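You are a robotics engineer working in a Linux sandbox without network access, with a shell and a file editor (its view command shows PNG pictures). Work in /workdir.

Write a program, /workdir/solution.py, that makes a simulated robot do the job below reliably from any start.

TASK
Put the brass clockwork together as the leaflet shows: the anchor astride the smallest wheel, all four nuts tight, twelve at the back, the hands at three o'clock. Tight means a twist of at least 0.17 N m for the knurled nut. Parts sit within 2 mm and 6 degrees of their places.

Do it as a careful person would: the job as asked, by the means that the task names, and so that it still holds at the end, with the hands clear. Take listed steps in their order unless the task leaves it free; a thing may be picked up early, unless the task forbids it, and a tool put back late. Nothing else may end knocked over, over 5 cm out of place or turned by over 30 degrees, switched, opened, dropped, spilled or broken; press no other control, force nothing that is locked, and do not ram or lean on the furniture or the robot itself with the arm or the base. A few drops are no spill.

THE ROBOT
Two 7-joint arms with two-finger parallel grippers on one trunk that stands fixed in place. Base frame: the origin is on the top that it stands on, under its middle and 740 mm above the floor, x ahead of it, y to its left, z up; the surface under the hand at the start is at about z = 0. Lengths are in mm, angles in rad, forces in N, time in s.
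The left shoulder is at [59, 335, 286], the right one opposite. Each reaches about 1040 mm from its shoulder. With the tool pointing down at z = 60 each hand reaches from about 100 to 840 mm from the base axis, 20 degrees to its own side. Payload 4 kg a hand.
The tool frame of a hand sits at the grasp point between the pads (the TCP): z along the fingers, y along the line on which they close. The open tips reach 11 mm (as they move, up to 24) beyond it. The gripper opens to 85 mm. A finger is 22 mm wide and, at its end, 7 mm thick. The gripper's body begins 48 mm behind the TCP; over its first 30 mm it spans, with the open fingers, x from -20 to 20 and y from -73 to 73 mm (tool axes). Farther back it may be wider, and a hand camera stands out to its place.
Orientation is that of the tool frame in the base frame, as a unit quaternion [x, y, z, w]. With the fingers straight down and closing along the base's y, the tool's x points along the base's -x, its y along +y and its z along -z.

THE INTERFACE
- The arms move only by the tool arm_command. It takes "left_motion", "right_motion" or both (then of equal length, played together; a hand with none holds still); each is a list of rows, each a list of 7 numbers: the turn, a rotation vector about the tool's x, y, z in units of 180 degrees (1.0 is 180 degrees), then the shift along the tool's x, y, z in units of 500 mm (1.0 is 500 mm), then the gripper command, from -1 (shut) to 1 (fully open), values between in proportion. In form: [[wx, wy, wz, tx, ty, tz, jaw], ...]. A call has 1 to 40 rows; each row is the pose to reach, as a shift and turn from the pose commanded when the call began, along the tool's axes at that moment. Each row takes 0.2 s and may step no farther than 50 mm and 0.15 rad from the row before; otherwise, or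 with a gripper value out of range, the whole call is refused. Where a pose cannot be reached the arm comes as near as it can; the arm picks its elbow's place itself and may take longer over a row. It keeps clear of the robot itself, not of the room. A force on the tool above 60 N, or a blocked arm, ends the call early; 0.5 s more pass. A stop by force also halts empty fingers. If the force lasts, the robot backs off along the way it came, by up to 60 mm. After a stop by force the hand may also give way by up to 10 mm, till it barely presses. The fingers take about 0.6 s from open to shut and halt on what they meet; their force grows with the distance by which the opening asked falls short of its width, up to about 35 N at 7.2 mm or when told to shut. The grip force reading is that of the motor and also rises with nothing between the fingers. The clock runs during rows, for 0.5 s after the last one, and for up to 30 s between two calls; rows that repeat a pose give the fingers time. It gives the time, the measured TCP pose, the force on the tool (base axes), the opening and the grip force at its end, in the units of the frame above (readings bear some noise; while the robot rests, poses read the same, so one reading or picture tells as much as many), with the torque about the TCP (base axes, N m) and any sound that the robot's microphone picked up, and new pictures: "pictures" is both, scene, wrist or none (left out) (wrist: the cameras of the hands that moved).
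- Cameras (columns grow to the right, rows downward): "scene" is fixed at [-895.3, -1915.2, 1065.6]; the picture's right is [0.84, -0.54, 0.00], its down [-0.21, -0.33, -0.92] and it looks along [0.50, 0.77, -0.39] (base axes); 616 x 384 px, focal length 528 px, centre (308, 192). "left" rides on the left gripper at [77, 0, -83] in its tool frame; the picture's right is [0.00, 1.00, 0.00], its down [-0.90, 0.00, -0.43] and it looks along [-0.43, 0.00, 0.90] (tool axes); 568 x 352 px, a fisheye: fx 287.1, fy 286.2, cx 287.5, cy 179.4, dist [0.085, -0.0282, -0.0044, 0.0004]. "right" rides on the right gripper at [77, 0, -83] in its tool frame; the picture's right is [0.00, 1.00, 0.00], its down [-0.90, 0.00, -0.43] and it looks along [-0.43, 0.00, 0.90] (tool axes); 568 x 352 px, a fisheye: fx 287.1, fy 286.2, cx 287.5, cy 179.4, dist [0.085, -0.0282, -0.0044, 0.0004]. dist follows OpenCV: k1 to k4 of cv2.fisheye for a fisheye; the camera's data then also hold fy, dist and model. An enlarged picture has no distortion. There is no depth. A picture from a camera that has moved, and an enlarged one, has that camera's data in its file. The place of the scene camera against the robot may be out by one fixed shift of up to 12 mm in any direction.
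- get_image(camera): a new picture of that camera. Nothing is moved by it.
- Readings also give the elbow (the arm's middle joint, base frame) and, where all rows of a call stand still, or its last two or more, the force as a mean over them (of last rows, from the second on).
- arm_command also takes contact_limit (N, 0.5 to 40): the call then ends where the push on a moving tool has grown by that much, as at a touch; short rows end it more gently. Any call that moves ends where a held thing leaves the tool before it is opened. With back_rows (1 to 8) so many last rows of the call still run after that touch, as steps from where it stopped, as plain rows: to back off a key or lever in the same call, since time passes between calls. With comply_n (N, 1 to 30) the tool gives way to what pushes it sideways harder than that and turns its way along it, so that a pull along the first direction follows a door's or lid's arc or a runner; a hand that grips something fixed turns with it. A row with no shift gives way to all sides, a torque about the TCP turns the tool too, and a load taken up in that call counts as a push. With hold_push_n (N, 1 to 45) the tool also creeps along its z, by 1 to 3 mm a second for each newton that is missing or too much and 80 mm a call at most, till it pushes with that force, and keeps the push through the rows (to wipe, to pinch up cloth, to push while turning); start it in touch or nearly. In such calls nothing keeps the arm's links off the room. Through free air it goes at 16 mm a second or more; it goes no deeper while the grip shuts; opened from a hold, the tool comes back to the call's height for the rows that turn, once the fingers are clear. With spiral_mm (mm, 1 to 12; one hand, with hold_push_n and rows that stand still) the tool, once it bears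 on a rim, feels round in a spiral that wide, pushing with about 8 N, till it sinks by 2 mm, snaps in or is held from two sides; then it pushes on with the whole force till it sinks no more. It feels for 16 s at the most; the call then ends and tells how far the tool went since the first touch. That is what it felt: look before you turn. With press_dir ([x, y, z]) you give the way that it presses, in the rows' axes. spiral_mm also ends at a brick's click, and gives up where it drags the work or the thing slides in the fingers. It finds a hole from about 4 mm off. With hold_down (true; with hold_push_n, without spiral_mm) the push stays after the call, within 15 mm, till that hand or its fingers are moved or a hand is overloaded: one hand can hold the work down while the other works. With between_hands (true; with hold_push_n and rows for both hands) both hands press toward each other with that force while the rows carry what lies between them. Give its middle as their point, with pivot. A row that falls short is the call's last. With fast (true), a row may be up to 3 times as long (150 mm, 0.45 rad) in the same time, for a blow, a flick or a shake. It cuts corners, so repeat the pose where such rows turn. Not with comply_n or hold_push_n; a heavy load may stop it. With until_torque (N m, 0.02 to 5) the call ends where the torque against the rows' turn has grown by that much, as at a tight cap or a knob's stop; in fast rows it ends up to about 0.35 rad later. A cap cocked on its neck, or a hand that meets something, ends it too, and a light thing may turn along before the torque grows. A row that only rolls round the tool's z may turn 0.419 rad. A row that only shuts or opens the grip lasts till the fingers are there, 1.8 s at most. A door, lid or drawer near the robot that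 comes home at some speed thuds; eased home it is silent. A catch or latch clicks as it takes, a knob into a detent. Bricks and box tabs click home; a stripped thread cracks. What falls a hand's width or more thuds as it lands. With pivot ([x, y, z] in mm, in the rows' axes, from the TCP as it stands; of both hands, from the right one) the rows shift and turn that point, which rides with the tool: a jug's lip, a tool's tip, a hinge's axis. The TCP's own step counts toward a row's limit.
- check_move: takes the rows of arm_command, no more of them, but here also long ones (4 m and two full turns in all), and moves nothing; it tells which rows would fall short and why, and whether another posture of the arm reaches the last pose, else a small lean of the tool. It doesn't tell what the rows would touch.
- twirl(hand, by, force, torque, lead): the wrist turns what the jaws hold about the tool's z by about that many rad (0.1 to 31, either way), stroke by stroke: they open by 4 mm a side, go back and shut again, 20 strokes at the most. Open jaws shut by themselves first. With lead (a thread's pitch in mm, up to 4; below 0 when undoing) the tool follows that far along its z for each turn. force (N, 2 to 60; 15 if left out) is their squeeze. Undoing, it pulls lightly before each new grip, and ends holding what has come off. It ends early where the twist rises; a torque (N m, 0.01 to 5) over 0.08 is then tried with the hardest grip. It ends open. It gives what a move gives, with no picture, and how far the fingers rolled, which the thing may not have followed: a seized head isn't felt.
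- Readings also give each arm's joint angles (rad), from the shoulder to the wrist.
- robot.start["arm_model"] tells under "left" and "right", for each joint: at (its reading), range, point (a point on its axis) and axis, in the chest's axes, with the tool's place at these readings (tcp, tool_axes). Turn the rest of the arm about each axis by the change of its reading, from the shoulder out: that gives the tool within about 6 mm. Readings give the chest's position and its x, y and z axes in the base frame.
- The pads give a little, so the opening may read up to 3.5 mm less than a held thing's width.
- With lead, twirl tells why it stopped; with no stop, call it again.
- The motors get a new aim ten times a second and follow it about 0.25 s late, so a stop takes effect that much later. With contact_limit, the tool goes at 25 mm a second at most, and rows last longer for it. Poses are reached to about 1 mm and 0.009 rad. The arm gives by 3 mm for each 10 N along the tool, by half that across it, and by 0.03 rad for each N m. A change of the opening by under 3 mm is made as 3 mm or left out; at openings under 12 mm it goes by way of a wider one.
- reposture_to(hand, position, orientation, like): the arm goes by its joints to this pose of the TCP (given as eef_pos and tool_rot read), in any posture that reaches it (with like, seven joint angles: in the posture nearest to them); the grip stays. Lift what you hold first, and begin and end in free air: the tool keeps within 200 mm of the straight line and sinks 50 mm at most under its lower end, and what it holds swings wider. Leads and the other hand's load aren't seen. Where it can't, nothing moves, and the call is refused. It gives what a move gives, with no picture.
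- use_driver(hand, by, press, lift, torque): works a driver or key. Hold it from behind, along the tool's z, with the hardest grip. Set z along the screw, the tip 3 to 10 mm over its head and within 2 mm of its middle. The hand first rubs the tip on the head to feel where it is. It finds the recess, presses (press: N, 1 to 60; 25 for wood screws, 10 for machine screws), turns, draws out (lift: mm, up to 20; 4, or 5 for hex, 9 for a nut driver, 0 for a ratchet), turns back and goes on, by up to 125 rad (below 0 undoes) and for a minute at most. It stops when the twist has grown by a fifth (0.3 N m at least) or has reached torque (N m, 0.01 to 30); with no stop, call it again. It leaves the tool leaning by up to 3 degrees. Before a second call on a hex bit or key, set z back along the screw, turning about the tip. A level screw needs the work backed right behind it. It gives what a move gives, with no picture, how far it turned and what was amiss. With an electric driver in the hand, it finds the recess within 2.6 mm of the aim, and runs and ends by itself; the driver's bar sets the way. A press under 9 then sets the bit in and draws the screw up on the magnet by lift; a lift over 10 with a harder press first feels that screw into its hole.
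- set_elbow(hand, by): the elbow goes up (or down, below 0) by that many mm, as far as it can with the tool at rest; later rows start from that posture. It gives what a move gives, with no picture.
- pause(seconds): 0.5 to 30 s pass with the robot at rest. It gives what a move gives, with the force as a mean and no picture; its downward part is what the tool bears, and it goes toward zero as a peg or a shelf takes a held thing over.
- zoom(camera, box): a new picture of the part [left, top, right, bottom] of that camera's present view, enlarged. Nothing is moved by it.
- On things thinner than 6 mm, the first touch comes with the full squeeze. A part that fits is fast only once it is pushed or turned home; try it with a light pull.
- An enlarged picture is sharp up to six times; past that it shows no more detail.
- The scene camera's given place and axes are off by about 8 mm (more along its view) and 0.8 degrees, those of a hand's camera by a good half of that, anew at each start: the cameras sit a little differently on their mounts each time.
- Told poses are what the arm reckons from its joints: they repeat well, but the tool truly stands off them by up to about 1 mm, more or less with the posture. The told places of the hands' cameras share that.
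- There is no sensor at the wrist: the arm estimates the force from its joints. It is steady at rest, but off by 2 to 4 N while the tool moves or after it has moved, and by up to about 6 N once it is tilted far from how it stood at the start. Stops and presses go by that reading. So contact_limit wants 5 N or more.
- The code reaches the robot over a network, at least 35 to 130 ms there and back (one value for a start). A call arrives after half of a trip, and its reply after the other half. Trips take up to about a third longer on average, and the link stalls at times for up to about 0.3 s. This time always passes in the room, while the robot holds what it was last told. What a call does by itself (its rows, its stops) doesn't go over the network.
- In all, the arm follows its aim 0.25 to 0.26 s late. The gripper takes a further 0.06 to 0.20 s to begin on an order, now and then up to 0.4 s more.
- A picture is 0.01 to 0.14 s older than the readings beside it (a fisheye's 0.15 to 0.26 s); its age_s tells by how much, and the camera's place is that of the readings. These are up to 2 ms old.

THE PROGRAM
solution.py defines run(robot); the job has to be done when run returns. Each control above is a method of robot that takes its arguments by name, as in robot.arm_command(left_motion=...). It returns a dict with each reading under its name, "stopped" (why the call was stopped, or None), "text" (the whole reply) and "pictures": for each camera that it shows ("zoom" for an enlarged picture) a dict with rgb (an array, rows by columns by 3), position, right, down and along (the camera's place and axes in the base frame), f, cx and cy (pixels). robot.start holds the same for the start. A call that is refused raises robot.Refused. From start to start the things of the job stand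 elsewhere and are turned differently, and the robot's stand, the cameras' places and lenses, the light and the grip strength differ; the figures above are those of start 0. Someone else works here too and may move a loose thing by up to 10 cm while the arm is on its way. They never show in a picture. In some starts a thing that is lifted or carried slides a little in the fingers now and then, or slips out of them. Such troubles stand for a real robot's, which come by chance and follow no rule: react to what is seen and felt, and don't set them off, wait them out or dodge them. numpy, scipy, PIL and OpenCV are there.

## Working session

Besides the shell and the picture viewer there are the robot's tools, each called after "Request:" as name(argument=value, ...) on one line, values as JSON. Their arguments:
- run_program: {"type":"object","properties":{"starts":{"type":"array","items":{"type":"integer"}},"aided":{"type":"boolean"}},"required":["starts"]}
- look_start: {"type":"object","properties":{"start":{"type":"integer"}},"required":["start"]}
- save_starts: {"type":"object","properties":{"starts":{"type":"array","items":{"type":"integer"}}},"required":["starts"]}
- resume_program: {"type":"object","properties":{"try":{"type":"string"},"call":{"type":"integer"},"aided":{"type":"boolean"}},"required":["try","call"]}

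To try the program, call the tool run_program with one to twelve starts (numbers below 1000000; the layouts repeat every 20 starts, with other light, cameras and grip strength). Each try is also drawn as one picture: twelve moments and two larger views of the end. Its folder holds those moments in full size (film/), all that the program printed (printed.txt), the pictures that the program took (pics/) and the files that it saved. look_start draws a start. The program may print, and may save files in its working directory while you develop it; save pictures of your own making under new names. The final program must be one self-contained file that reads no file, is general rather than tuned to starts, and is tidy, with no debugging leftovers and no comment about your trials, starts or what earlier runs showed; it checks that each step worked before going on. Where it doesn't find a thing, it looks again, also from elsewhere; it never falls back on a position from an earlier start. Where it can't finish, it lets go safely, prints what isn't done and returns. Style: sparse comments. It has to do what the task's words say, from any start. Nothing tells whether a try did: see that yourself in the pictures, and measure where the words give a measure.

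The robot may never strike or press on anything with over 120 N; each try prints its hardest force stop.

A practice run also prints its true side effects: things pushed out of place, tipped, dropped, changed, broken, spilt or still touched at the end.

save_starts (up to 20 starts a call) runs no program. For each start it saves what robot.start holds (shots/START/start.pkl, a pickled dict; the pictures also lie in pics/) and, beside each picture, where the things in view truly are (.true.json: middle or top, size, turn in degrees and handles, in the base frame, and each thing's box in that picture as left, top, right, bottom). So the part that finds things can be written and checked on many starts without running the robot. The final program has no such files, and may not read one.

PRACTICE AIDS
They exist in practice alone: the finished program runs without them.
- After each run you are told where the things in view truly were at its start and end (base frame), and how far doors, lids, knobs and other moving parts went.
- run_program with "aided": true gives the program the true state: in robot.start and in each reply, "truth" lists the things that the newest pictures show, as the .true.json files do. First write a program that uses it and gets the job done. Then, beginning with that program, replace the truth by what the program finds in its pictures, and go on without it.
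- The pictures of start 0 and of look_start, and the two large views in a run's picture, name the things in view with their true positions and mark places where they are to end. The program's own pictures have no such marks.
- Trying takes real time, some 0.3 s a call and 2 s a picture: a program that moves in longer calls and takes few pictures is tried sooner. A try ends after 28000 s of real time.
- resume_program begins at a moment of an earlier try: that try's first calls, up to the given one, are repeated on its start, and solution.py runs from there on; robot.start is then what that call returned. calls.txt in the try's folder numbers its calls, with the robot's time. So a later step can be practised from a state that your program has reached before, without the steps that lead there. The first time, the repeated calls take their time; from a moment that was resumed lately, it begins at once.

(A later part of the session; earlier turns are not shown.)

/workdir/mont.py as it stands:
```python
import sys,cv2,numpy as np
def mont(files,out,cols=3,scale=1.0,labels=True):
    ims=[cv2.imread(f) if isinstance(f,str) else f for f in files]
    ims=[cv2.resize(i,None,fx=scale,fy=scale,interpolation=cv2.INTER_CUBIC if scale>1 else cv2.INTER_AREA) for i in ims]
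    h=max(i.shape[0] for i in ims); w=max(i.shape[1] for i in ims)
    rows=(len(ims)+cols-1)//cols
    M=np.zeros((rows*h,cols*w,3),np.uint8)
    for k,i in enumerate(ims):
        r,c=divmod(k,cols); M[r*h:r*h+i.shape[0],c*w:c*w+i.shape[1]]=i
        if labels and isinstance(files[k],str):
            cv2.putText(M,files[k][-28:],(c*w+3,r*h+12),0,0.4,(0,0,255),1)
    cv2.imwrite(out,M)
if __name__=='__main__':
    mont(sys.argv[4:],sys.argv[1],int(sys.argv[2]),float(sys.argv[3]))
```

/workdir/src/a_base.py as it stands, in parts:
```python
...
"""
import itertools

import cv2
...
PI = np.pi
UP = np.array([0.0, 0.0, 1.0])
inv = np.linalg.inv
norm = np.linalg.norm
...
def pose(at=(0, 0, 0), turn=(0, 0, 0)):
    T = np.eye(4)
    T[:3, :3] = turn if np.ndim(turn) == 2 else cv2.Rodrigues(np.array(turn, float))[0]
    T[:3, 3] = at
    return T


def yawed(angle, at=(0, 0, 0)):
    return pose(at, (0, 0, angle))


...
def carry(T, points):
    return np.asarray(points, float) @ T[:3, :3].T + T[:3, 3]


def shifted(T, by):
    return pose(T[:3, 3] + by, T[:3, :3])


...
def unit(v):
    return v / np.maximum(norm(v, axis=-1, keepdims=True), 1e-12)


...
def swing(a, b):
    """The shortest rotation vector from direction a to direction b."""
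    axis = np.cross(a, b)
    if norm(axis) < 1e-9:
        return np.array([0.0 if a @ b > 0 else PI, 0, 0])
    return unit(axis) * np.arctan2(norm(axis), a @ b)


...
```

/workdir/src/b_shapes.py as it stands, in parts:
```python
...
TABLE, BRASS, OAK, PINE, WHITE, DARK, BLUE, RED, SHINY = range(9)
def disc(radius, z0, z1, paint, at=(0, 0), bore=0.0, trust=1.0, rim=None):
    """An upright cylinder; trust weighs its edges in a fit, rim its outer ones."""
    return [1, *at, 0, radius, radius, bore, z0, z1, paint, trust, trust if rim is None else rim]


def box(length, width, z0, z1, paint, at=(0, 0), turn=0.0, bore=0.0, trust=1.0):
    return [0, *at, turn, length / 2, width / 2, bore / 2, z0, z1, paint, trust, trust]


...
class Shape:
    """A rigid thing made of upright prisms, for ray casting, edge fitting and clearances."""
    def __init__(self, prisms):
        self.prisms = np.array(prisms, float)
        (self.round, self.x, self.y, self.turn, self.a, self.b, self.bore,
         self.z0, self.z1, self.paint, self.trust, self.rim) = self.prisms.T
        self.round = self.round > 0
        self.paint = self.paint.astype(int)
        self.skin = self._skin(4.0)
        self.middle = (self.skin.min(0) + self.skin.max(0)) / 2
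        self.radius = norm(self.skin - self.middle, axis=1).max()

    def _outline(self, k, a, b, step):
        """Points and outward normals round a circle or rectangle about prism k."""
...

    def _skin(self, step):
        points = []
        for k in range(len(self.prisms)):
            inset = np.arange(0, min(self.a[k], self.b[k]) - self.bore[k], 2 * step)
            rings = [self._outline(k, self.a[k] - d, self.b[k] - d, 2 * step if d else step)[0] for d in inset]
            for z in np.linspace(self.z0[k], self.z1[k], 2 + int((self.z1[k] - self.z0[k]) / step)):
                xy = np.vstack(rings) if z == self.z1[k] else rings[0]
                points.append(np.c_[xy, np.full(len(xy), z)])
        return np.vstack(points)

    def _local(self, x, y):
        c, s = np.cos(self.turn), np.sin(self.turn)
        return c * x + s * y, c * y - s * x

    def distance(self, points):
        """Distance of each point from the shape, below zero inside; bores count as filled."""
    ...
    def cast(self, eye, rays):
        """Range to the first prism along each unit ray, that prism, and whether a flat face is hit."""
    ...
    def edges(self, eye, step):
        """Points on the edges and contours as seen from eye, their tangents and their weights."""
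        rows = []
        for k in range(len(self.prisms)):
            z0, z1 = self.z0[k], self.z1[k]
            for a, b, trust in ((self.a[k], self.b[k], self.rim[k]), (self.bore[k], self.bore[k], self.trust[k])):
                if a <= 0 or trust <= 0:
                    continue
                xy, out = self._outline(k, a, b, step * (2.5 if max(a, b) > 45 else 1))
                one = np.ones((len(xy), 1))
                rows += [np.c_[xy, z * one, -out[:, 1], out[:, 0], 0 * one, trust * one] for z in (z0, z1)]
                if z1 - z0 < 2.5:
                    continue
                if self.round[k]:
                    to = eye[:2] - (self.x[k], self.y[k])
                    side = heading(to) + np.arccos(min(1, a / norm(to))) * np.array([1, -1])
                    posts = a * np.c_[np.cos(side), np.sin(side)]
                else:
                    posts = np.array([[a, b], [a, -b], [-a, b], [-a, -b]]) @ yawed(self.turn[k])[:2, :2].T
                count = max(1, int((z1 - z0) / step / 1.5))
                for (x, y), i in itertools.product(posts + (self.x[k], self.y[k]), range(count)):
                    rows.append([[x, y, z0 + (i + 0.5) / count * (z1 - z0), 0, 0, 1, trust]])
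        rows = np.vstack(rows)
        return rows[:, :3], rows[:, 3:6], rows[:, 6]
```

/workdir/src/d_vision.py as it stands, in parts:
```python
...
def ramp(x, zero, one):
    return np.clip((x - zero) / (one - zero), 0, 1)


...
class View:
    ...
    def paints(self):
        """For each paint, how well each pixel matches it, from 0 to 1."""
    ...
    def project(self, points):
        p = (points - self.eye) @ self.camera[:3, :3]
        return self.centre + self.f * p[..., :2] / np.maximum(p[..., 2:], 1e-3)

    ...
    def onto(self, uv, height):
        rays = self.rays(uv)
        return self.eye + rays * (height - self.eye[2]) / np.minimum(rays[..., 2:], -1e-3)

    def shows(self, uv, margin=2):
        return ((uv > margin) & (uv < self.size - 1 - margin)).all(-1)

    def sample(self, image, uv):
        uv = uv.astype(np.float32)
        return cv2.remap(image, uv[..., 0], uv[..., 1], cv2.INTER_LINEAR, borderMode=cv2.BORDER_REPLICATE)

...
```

View /workdir/v/a.png

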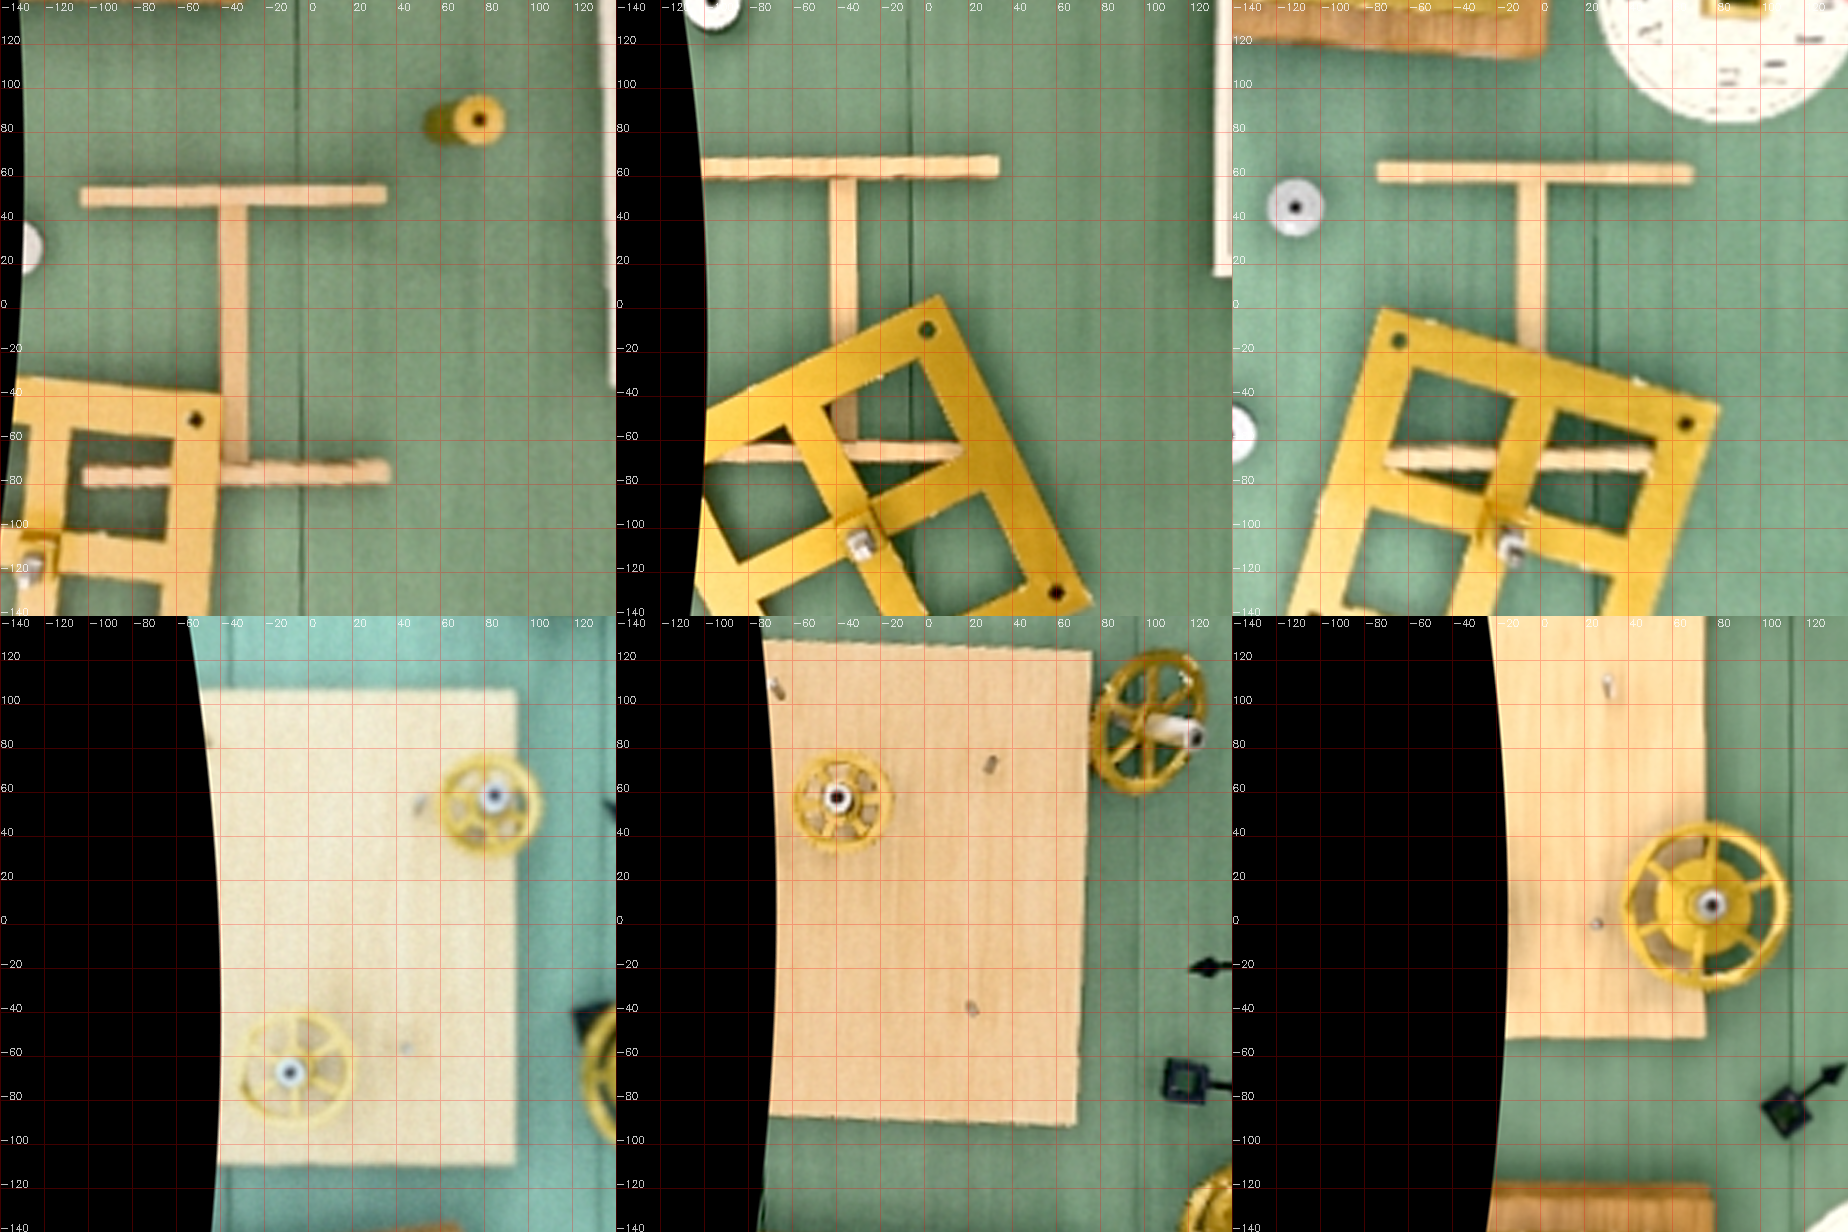

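```bash
cd /workdir
python - <<'E'
import re
s=open('src/b_shapes.py').read()
old=s[s.index("    def _skin(self, step):"):s.index("    def _local(self, x, y):")]
new='''    def _skin(self):
        points = []
        for k in range(len(self.prisms)):
            least, height = min(self.a[k], self.b[k]), self.z1[k] - self.z0[k]
            step = np.clip(max(least, self.a[k] / 4) / 3, 3.5, 60)
            inset = np.arange(0, least - self.bore[k], 1.5 * step)
            rings = [self._outline(k, self.a[k] - d, self.b[k] - d, 1.5 * step if d else step)[0] for d in inset]
            if not self.round[k]:
                rings[0] = np.vstack([rings[0], self._corners(k, self.a[k], self.b[k])])
            for z in np.linspace(self.z0[k], self.z1[k], 2 + min(8, int(height / step / 2))):
                xy = np.vstack(rings) if z == self.z1[k] else rings[0]
                points.append(np.c_[xy, np.full(len(xy), z)])
        return np.vstack(points)

    def _corners(self, k, a, b):
        return np.array([[a, b], [a, -b], [-a, b], [-a, -b]]) @ yawed(self.turn[k])[:2, :2].T + (self.x[k], self.y[k])

'''
s=s.replace(old,new).replace("self._skin(4.0)","self._skin()")
s=s.replace("""                    posts = a * np.c_[np.cos(side), np.sin(side)]
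                else:
                    posts = np.array([[a, b], [a, -b], [-a, b], [-a, -b]]) @ yawed(self.turn[k])[:2, :2].T
""","""                    posts = a * np.c_[np.cos(side), np.sin(side)] + (self.x[k], self.y[k])
                else:
                    posts = self._corners(k, a, b)
""").replace("itertools.product(posts + (self.x[k], self.y[k]), range(count))","itertools.product(posts, range(count))")
s+='''

def clearance(bodies, scene, enough=30.0):
    """The least distance between two lists of (shape, pose), up to enough."""
    least = enough
    for (a, A), (b, B) in itertools.product(bodies, scene):
        if norm(carry(A, a.middle) - carry(B, b.middle)) > a.radius + b.radius + least:
            continue
        between = inv(B) @ A
        for points, shape in ((carry(between, a.skin), b), (carry(inv(between), b.skin), a)):
            points = points[((points > shape.low - least) & (points < shape.high + least)).all(1)]
            if len(points):
                least = min(least, shape.distance(points).min())
        if least < 0:
            break
    return least


def lowest(bodies):
    return min((shape.skin @ T[2, :3]).min() + T[2, 3] for shape, T in bodies)
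'''
s=s.replace("        self.middle = (self.skin.min(0) + self.skin.max(0)) / 2\n","        self.low, self.high = self.skin.min(0), self.skin.max(0)\n        self.middle = (self.low + self.high) / 2\n")
open('src/b_shapes.py','w').write(s)
s=open('src/a_base.py').read()
s=s.replace("import itertools\n","import functools\nimport itertools\n")
open('src/a_base.py','w').write(s)
E
cat > src/c_parts.py <<'E'


# ---------------------------------------------------------------- the things of the job

class Kind:
    """A sort of thing.

    period: the least turn about its axis that leaves its looks the same (0: any).
    leans: the tilts at which it may rest besides upright.
    hold: width, lowest and highest level of the piece that the fingers take.
    """

    def __init__(self, name, prisms, paint, period, leans=(), hold=None, square=False, count=1):
        self.name, self.shape, self.paint, self.period = name, Shape(prisms), paint, period
        self.leans, self.hold, self.square, self.count = leans, hold, square, count


def arbor():
    return [disc(6, 0, 49, SHINY, bore=3.03), disc(5, 49, 50, SHINY, bore=3.03)]


def wheel(name, radius, inner, level, leans, extra=()):
    spokes = [box(2 * inner + 2, 3.9, level + 0.1, level + 2.4, BRASS, turn=k * PI / 3) for k in range(3)]
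    prisms = [disc(radius - 1.1, level, level + 3, BRASS, bore=inner, rim=0.02),
              disc(9, level - 0.5, level + 3, BRASS), disc(8, level + 3, level + 4, BRASS)]
    return Kind(name, arbor() + prisms + spokes + list(extra), BRASS, PI / 3, leans, (12, level + 6, 50))


def hand(name, hub, hole, spade, length):
    prisms = [box(hub, hub, 0, 10.1, DARK, bore=hole),
              box(4, length - hub / 2 - 4, 0, 1.7, DARK, (0, (length + hub / 2 - 4) / 2)),
              box(7, 7, 0, 1.7, DARK, (0, spade), PI / 4, trust=0.1)]
    return Kind(name, prisms, DARK, 2 * PI, (), (hub, 2.8, 10.1), square=True)


DECK = 28.0
PINS = [(-28.2, -34.85), (0.0, 0.0), (33.25, 19.95), (9.4, 43.85), (-26.4, 50.15)]
STUDS = [(66.5, 66.5), (-66.5, 66.5), (-66.5, -66.5), (66.5, -66.5)]
PEGS = [(-55.6, -64.8), (-51.6, 83.3), (44.3, 53.3), (40.4, -54.4), (-55.8, 12.4)]
PIN_TOP, STUD_TOP = 74.0, 91.3


def pin(at):
    return [disc(2.6, DECK, PIN_TOP - 1.9, SHINY, at), disc(1.3, PIN_TOP - 1.9, PIN_TOP, SHINY, at)]


def stud(at):
    return [disc(2.95, DECK, STUD_TOP - 1.3, SHINY, at), disc(2, STUD_TOP - 1.3, STUD_TOP, SHINY, at)]


BLOCK = Kind('block', [box(190, 190, 0, 24, OAK, trust=0.1), box(188, 188, 24, 25, OAK, trust=0),
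                       box(160, 160, 25, DECK, BRASS), *sum(map(pin, PINS), []), *sum(map(stud, STUDS), [])],
             OAK, PI / 2)
TRAY = Kind('tray', [box(179, 214, 0, 8, PINE)] + [disc(2, 8, 27.5, PINE, (k * x, k * y), trust=0)
                                                   for x, y in PEGS for k in (1, -1)], PINE, PI)
REST = Kind('rest', [box(12, 120, 0, 9, PINE)] + [box(140, 9, 0, 9, PINE, (0, y)) for y in (-63.5, 63.5)], PINE, PI)
LEAFLET = Kind('leaflet', [box(303, 420, -2, 0, WHITE)], WHITE, 2 * PI)
LEAFLET_LEAN = PI / 3
WALL = Shape([box(60, 2400, 0, 1200, SHINY, (240, 0))])

WHEELS = [wheel('great wheel', 37.5, 31.5, 14, (0.27, 0.6), [disc(22.3, 1, 10, BRASS)]),
          wheel('centre wheel', 31.5, 25.7, 20, (0.3, 0.66)),
          wheel('third wheel', 26.5, 20.6, 26, (0.6, 0.92)),
          wheel('escape wheel', 22, 16, 32, (0.8, 1.1))]
ANCHOR = Kind('anchor', arbor() + [disc(9, 30.8, 35.8, BLUE)]
              + [box(28, 5, 32, 34.5, BLUE, (14 * np.cos(0.855), 14 * k * np.sin(0.855)), 0.855 * k) for k in (1, -1)]
              + [box(4.7, 2.9, 32, 34.5, BLUE, (20.1, 19.2 * k), -0.864 * k) for k in (1, -1)],
              BLUE, 2 * PI, (1.15, PI / 2), (12, 37.3, 50))
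PILLAR = Kind('pillar', [disc(10, 0, 3.8, BRASS, bore=3.5), disc(8.5, 3.8, 47, BRASS, bore=3.5),
                         disc(10, 24, 27, BRASS, bore=3.5, trust=0.3), disc(10, 47, 51, BRASS, bore=3.5)],
              BRASS, 0, (PI / 2,), (20, 20, 51), count=4)
PLATE = Kind('front plate', [box(157, 157, 0, 2.5, BRASS, bore=114.8), box(117, 18, 0, 2.5, BRASS),
                             box(18, 117, 0, 2.5, BRASS), box(17.8, 17.8, 2.5, 15.4, BRASS),
                             box(9.9, 9.9, 15.4, 26.3, SHINY), box(5.2, 5.2, 26.3, 36.7, SHINY)]
             + [disc(4, 0, 2.52, SHINY, at) for at in STUDS], BRASS, PI / 2, (), (17.8, 4.5, 15.4), square=True)
NUT = Kind('nut', [disc(12.5, 0, 11.9, SHINY, bore=3.35)], WHITE, 0, (), (25, 2.5, 11.9), count=4)
DIAL = Kind('dial', [disc(60, 0, 3, WHITE, bore=9), box(27, 27, 0, 12.8, BRASS, bore=19.1)],
            WHITE, PI / 2, (), (27, 4.8, 12.8), square=True)
HOUR = hand('hour hand', 18, 11.1, 26.7, 38)
MINUTE = hand('minute hand', 14, 6.5, 44.2, 54)
PARTS = [*WHEELS, ANCHOR, PILLAR, PLATE, NUT, DIAL, HOUR, MINUTE]


class Thing:
    def __init__(self, kind, T):
        self.kind, self.T, self.seated = kind, T, False

    @property
    def body(self):
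        return self.kind.shape, self.T

    @property
    def middle(self):
        return carry(self.T, self.kind.shape.middle)


# ---------------------------------------------------------------- the robot's shape

SHOULDER_HEIGHT, UPPER_ARM, FOREARM, HAND = 286.0, 421.0, 314.0, 309.5
CAMERA_AT = np.array([77.0, 0.0, -83.0])
POLE = Shape([disc(52, 0, 110, SHINY), disc(25, 110, 900, SHINY)])


def fingertip(width):
    """How far the tips reach beyond the TCP at this opening."""
    return np.sqrt(57 ** 2 - (width / 2 - 6.2) ** 2) - 33


@functools.lru_cache(None)
def gripper(width):
    tip, half = fingertip(width), width / 2
    prisms = [box(40, 84, -103, -48, SHINY), disc(38, -142, -103, SHINY), disc(47, -330, -142, SHINY),
              box(36, 42, -116, -83, SHINY, (78, 0)), box(76, 100, -166, -138, SHINY, (38, 0))]
    for k in (1, -1):
        prisms += [box(22, 8, tip - 37.5, tip, SHINY, (0, k * (half + 4))),
                   box(22, 6, tip - 37.5, tip - 7, SHINY, (0, k * (half + 10.5))),
                   box(29, 31, -60, tip - 37.5, SHINY, (0, k * (half + 15.5))),
                   box(38, 40, -97, -55, SHINY, (0, k * (45 + width / 8)))]
    return Shape(prisms)


@functools.lru_cache(None)
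def limb(length):
    return Shape([disc(50, -45, length + 45, SHINY)])


def link(a, b):
    return limb(round(norm(b - a) / 10) * 10), pose(a, swing(UP, unit(b - a)))
E
cat > src/e_search.py <<'E'


# ---------------------------------------------------------------- finding things

def stances(kind):
    """The ways in which a thing may rest, upright first, each with its middle over the origin."""
    def rested(R):
        at = -R @ kind.shape.middle
        return pose([at[0], at[1], -(kind.shape.skin @ R[2]).min()], R)

    def turns(period, step):
        return [yawed(a)[:3, :3] for a in np.linspace(0, period, max(1, round(period / step)), endpoint=False)]

    if kind is LEAFLET:
        return [rested(R @ pose(turn=(0, -LEAFLET_LEAN, 0))[:3, :3]) for R in turns(2 * PI, 0.09)], []
    upright = [rested(R) for R in turns(kind.period, np.clip(8 / kind.shape.radius, 0.08, 0.26))]
    leaning = [rested(R @ pose(turn=(0, lean, 0))[:3, :3] @ roll) for lean in kind.leans
               for R in turns(2 * PI, 0.4) for roll in turns(kind.period, 0.55)]
    return upright, leaning


class Search:
    """What the known things leave unexplained in a view, and templates matched to that."""

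    def __init__(self, view, scene, ground):
        self.view, self.scene, self.ground = view, list(scene), ground
        self.uv = np.dstack(np.meshgrid(*(np.arange(0, n, 2.0) for n in view.size)))
        self.rays = view.rays(self.uv).reshape(-1, 3)
        self.paints = view.paints[::2, ::2]
        self.depth = np.full(len(self.rays), np.inf)
        self.paint = np.full(len(self.rays), TABLE)
        self.explain(self.scene + view.hiding)

    def explain(self, bodies):
        depth, paint, _ = cast(bodies, self.view.eye, self.rays)
        nearer = depth < self.depth
        self.depth[nearer], self.paint[nearer] = depth[nearer], paint[nearer]
        shape = self.paints.shape[:2]
        paint, reach = self.paint.reshape(shape), np.ones((5, 5), np.uint8)
        known = [cv2.dilate((paint == k).astype(np.uint8), reach) for k in range(SHINY + 1)]
        self.loose = self.paints * (1 - np.maximum(np.dstack(known), known[SHINY][..., None]))
        self.loose[..., TABLE] = self.loose[..., SHINY] = 0
        level = np.where(np.isfinite(self.depth), self.view.eye[2] + self.depth * self.rays[:, 2], -1)
        self.level = level.reshape(shape).astype(np.float32)

    def seeds(self, kind):
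        """Places where enough unexplained paint of the kind's colour lies together."""
        height = kind.shape.middle[2] if kind is not LEAFLET else 130
        spots = self.view.onto(self.uv, height)
        scale = 2 * (self.view.eye[2] - height) / max(0.5, -self.view.camera[2, 2]) / self.view.f
        size = 0.5 * kind.shape.radius / scale
        mass = cv2.GaussianBlur(self.loose[..., kind.paint] * (self.rays[:, 2] < -0.35).reshape(spots.shape[:2]),
                                (0, 0), size, borderType=cv2.BORDER_CONSTANT)
        peaks = (mass == ndimage.maximum_filter(mass, 2 * int(size) + 1)) & (mass > 0.04)
        return spots[peaks][np.argsort(-mass[peaks])][:10]

    def match(self, kind, poses, seed, slack=0.6):
        """The best of the poses shifted near the seed, and its quality up to 1."""
        view, radius = self.view, kind.shape.radius
        step = radius / 15
        n = int(15 / max(0.5, unit(view.eye - seed)[2])) + 3
        m = n + int(15 * slack)
        cells = np.dstack([*np.mgrid[-m:m + 1, -m:m + 1], np.zeros((2 * m + 1,) * 2)]) * step + seed
        uv = view.project(cells)
        blur = max(0.3, 0.2 * step * view.f / norm(view.eye - seed))
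        used = set(kind.shape.paint) - {SHINY} | {kind.paint}
        patch = {k: view.sample(cv2.GaussianBlur(self.loose[..., k], (0, 0), blur), uv / 2) for k in used}
        seen = (view.shows(uv) & (view.sample(self.level, uv / 2) < seed[2] + 3 + 5 * (kind in WHEELS)))
        seen = seen.astype(np.float32)
        rays = unit(cells[m - n:m + n + 1, m - n:m + n + 1].reshape(-1, 3) - view.eye)

        def total(image, mask):
            return cv2.matchTemplate(image, mask.astype(np.float32), cv2.TM_CCORR)

        best, floor = (-1.0, None), self.ground(seed)
        for T in poses:
            T = shifted(T, (*seed[:2], floor))
            paint = cast([(kind.shape, T)], view.eye, rays)[1].reshape(2 * n + 1, -1)
            on = (paint != TABLE) & (paint != SHINY)
            ring = ndimage.binary_dilation(paint != TABLE, iterations=2) & (paint == TABLE)
            shown = total(seen, on)
            quality = sum(total(patch[k] * seen, paint == k) for k in used) / (shown + 1e-3)
            quality -= 0.8 * total(patch[kind.paint] * seen, ring) / (total(seen, ring) + 1e-3)
            quality *= ramp(shown / max(1, on.sum()), *((0.1, 0.3) if radius > 85 else (0.5, 0.85)))
            i = np.unravel_index(quality.argmax(), quality.shape)
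            if quality[i] > best[0]:
                best = quality[i], shifted(T, (np.r_[i, m - n] - (m - n)) * step)
        return best

    def best(self, kind, seed, leaning):
        """A fitted thing of this kind near the seed with its score, if there is one."""
        poses = stances(kind)[leaning]
        quality, T = self.match(kind, poses, seed) if poses else (0, None)
        if quality < 0.25:
            return 0, None
        quality, T = self.match(kind, poses, np.r_[carry(T, kind.shape.middle)[:2], seed[2]], 0.2)
        if quality < 0.3:
            return 0, None
        size = kind.shape.radius / 15 * self.view.f / norm(self.view.eye - seed)
        lean = 0.15 if leaning else 0.03 if kind in (PLATE, *WHEELS) else 0.003
        found = fit([self.view], kind.shape, T, [8, 8, 3 if lean > 0.01 else 0.5, lean, lean, 0.2], self.scene,
                    np.geomspace(max(3, 1.5 * size), 2, 5), 4)
        return (quality + found.share) / 2, Thing(kind, found.T)

    def find(self, wanted):
        """Things of the wanted kinds (listed once for each that is missing), the surest first."""
        wanted, found = list(wanted), []
        for leaning, needed in ((False, 0.66), (True, 0.5), (False, 0.5)):
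            offers = [self.best(kind, seed, leaning) for kind in dict.fromkeys(wanted) for seed in self.seeds(kind)]
            for score, thing in sorted(offers, key=lambda offer: -offer[0]):
                if score < needed:
                    break
                if thing.kind in wanted and all(norm(thing.middle - other.middle) > 20 for other in found):
                    thing.score = score
                    found.append(thing)
                    wanted.remove(thing.kind)
                    self.scene.append(thing.body)
                    self.explain([thing.body])
        return found
E
python - <<'E'
from dev import *
for k in PARTS+[BLOCK,TRAY,REST,LEAFLET]: print(k.name,len(k.shape.skin),k.shape.radius.round(1),[len(x) for x in stances(k)])
print(len(gripper(20).skin),len(limb(420).skin),len(WALL.skin),len(POLE.skin),[fingertip(w) for w in (0,12,28,40,60,85)])
E
```

```text
great wheel 536 38.0 [5, 64]
centre wheel 454 30.8 [4, 64]
third wheel 418 25.7 [4, 64]
escape wheel 382 25.7 [4, 64]
anchor 296 28.1 [24, 352]
pillar 252 27.4 [1, 16]
front plate 640 112.5 [20, 0]
nut 64 13.8 [1, 0]
dial 130 60.3 [12, 0]
hour hand 140 23.8 [24, 0]
minute hand 148 29.8 [24, 0]
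block 1172 141.9 [20, 0]
tray 468 140.2 [39, 0]
rest 502 97.7 [38, 0]
leaflet 74 258.9 [70, 0]
1870 190 5280 290 [np.float64(23.661803712906988), np.float64(23.99964912172706), np.float64(23.463793708889234), np.float64(22.30424938465398), np.float64(18.793435877531813), np.float64(10.946672228964054)]
```

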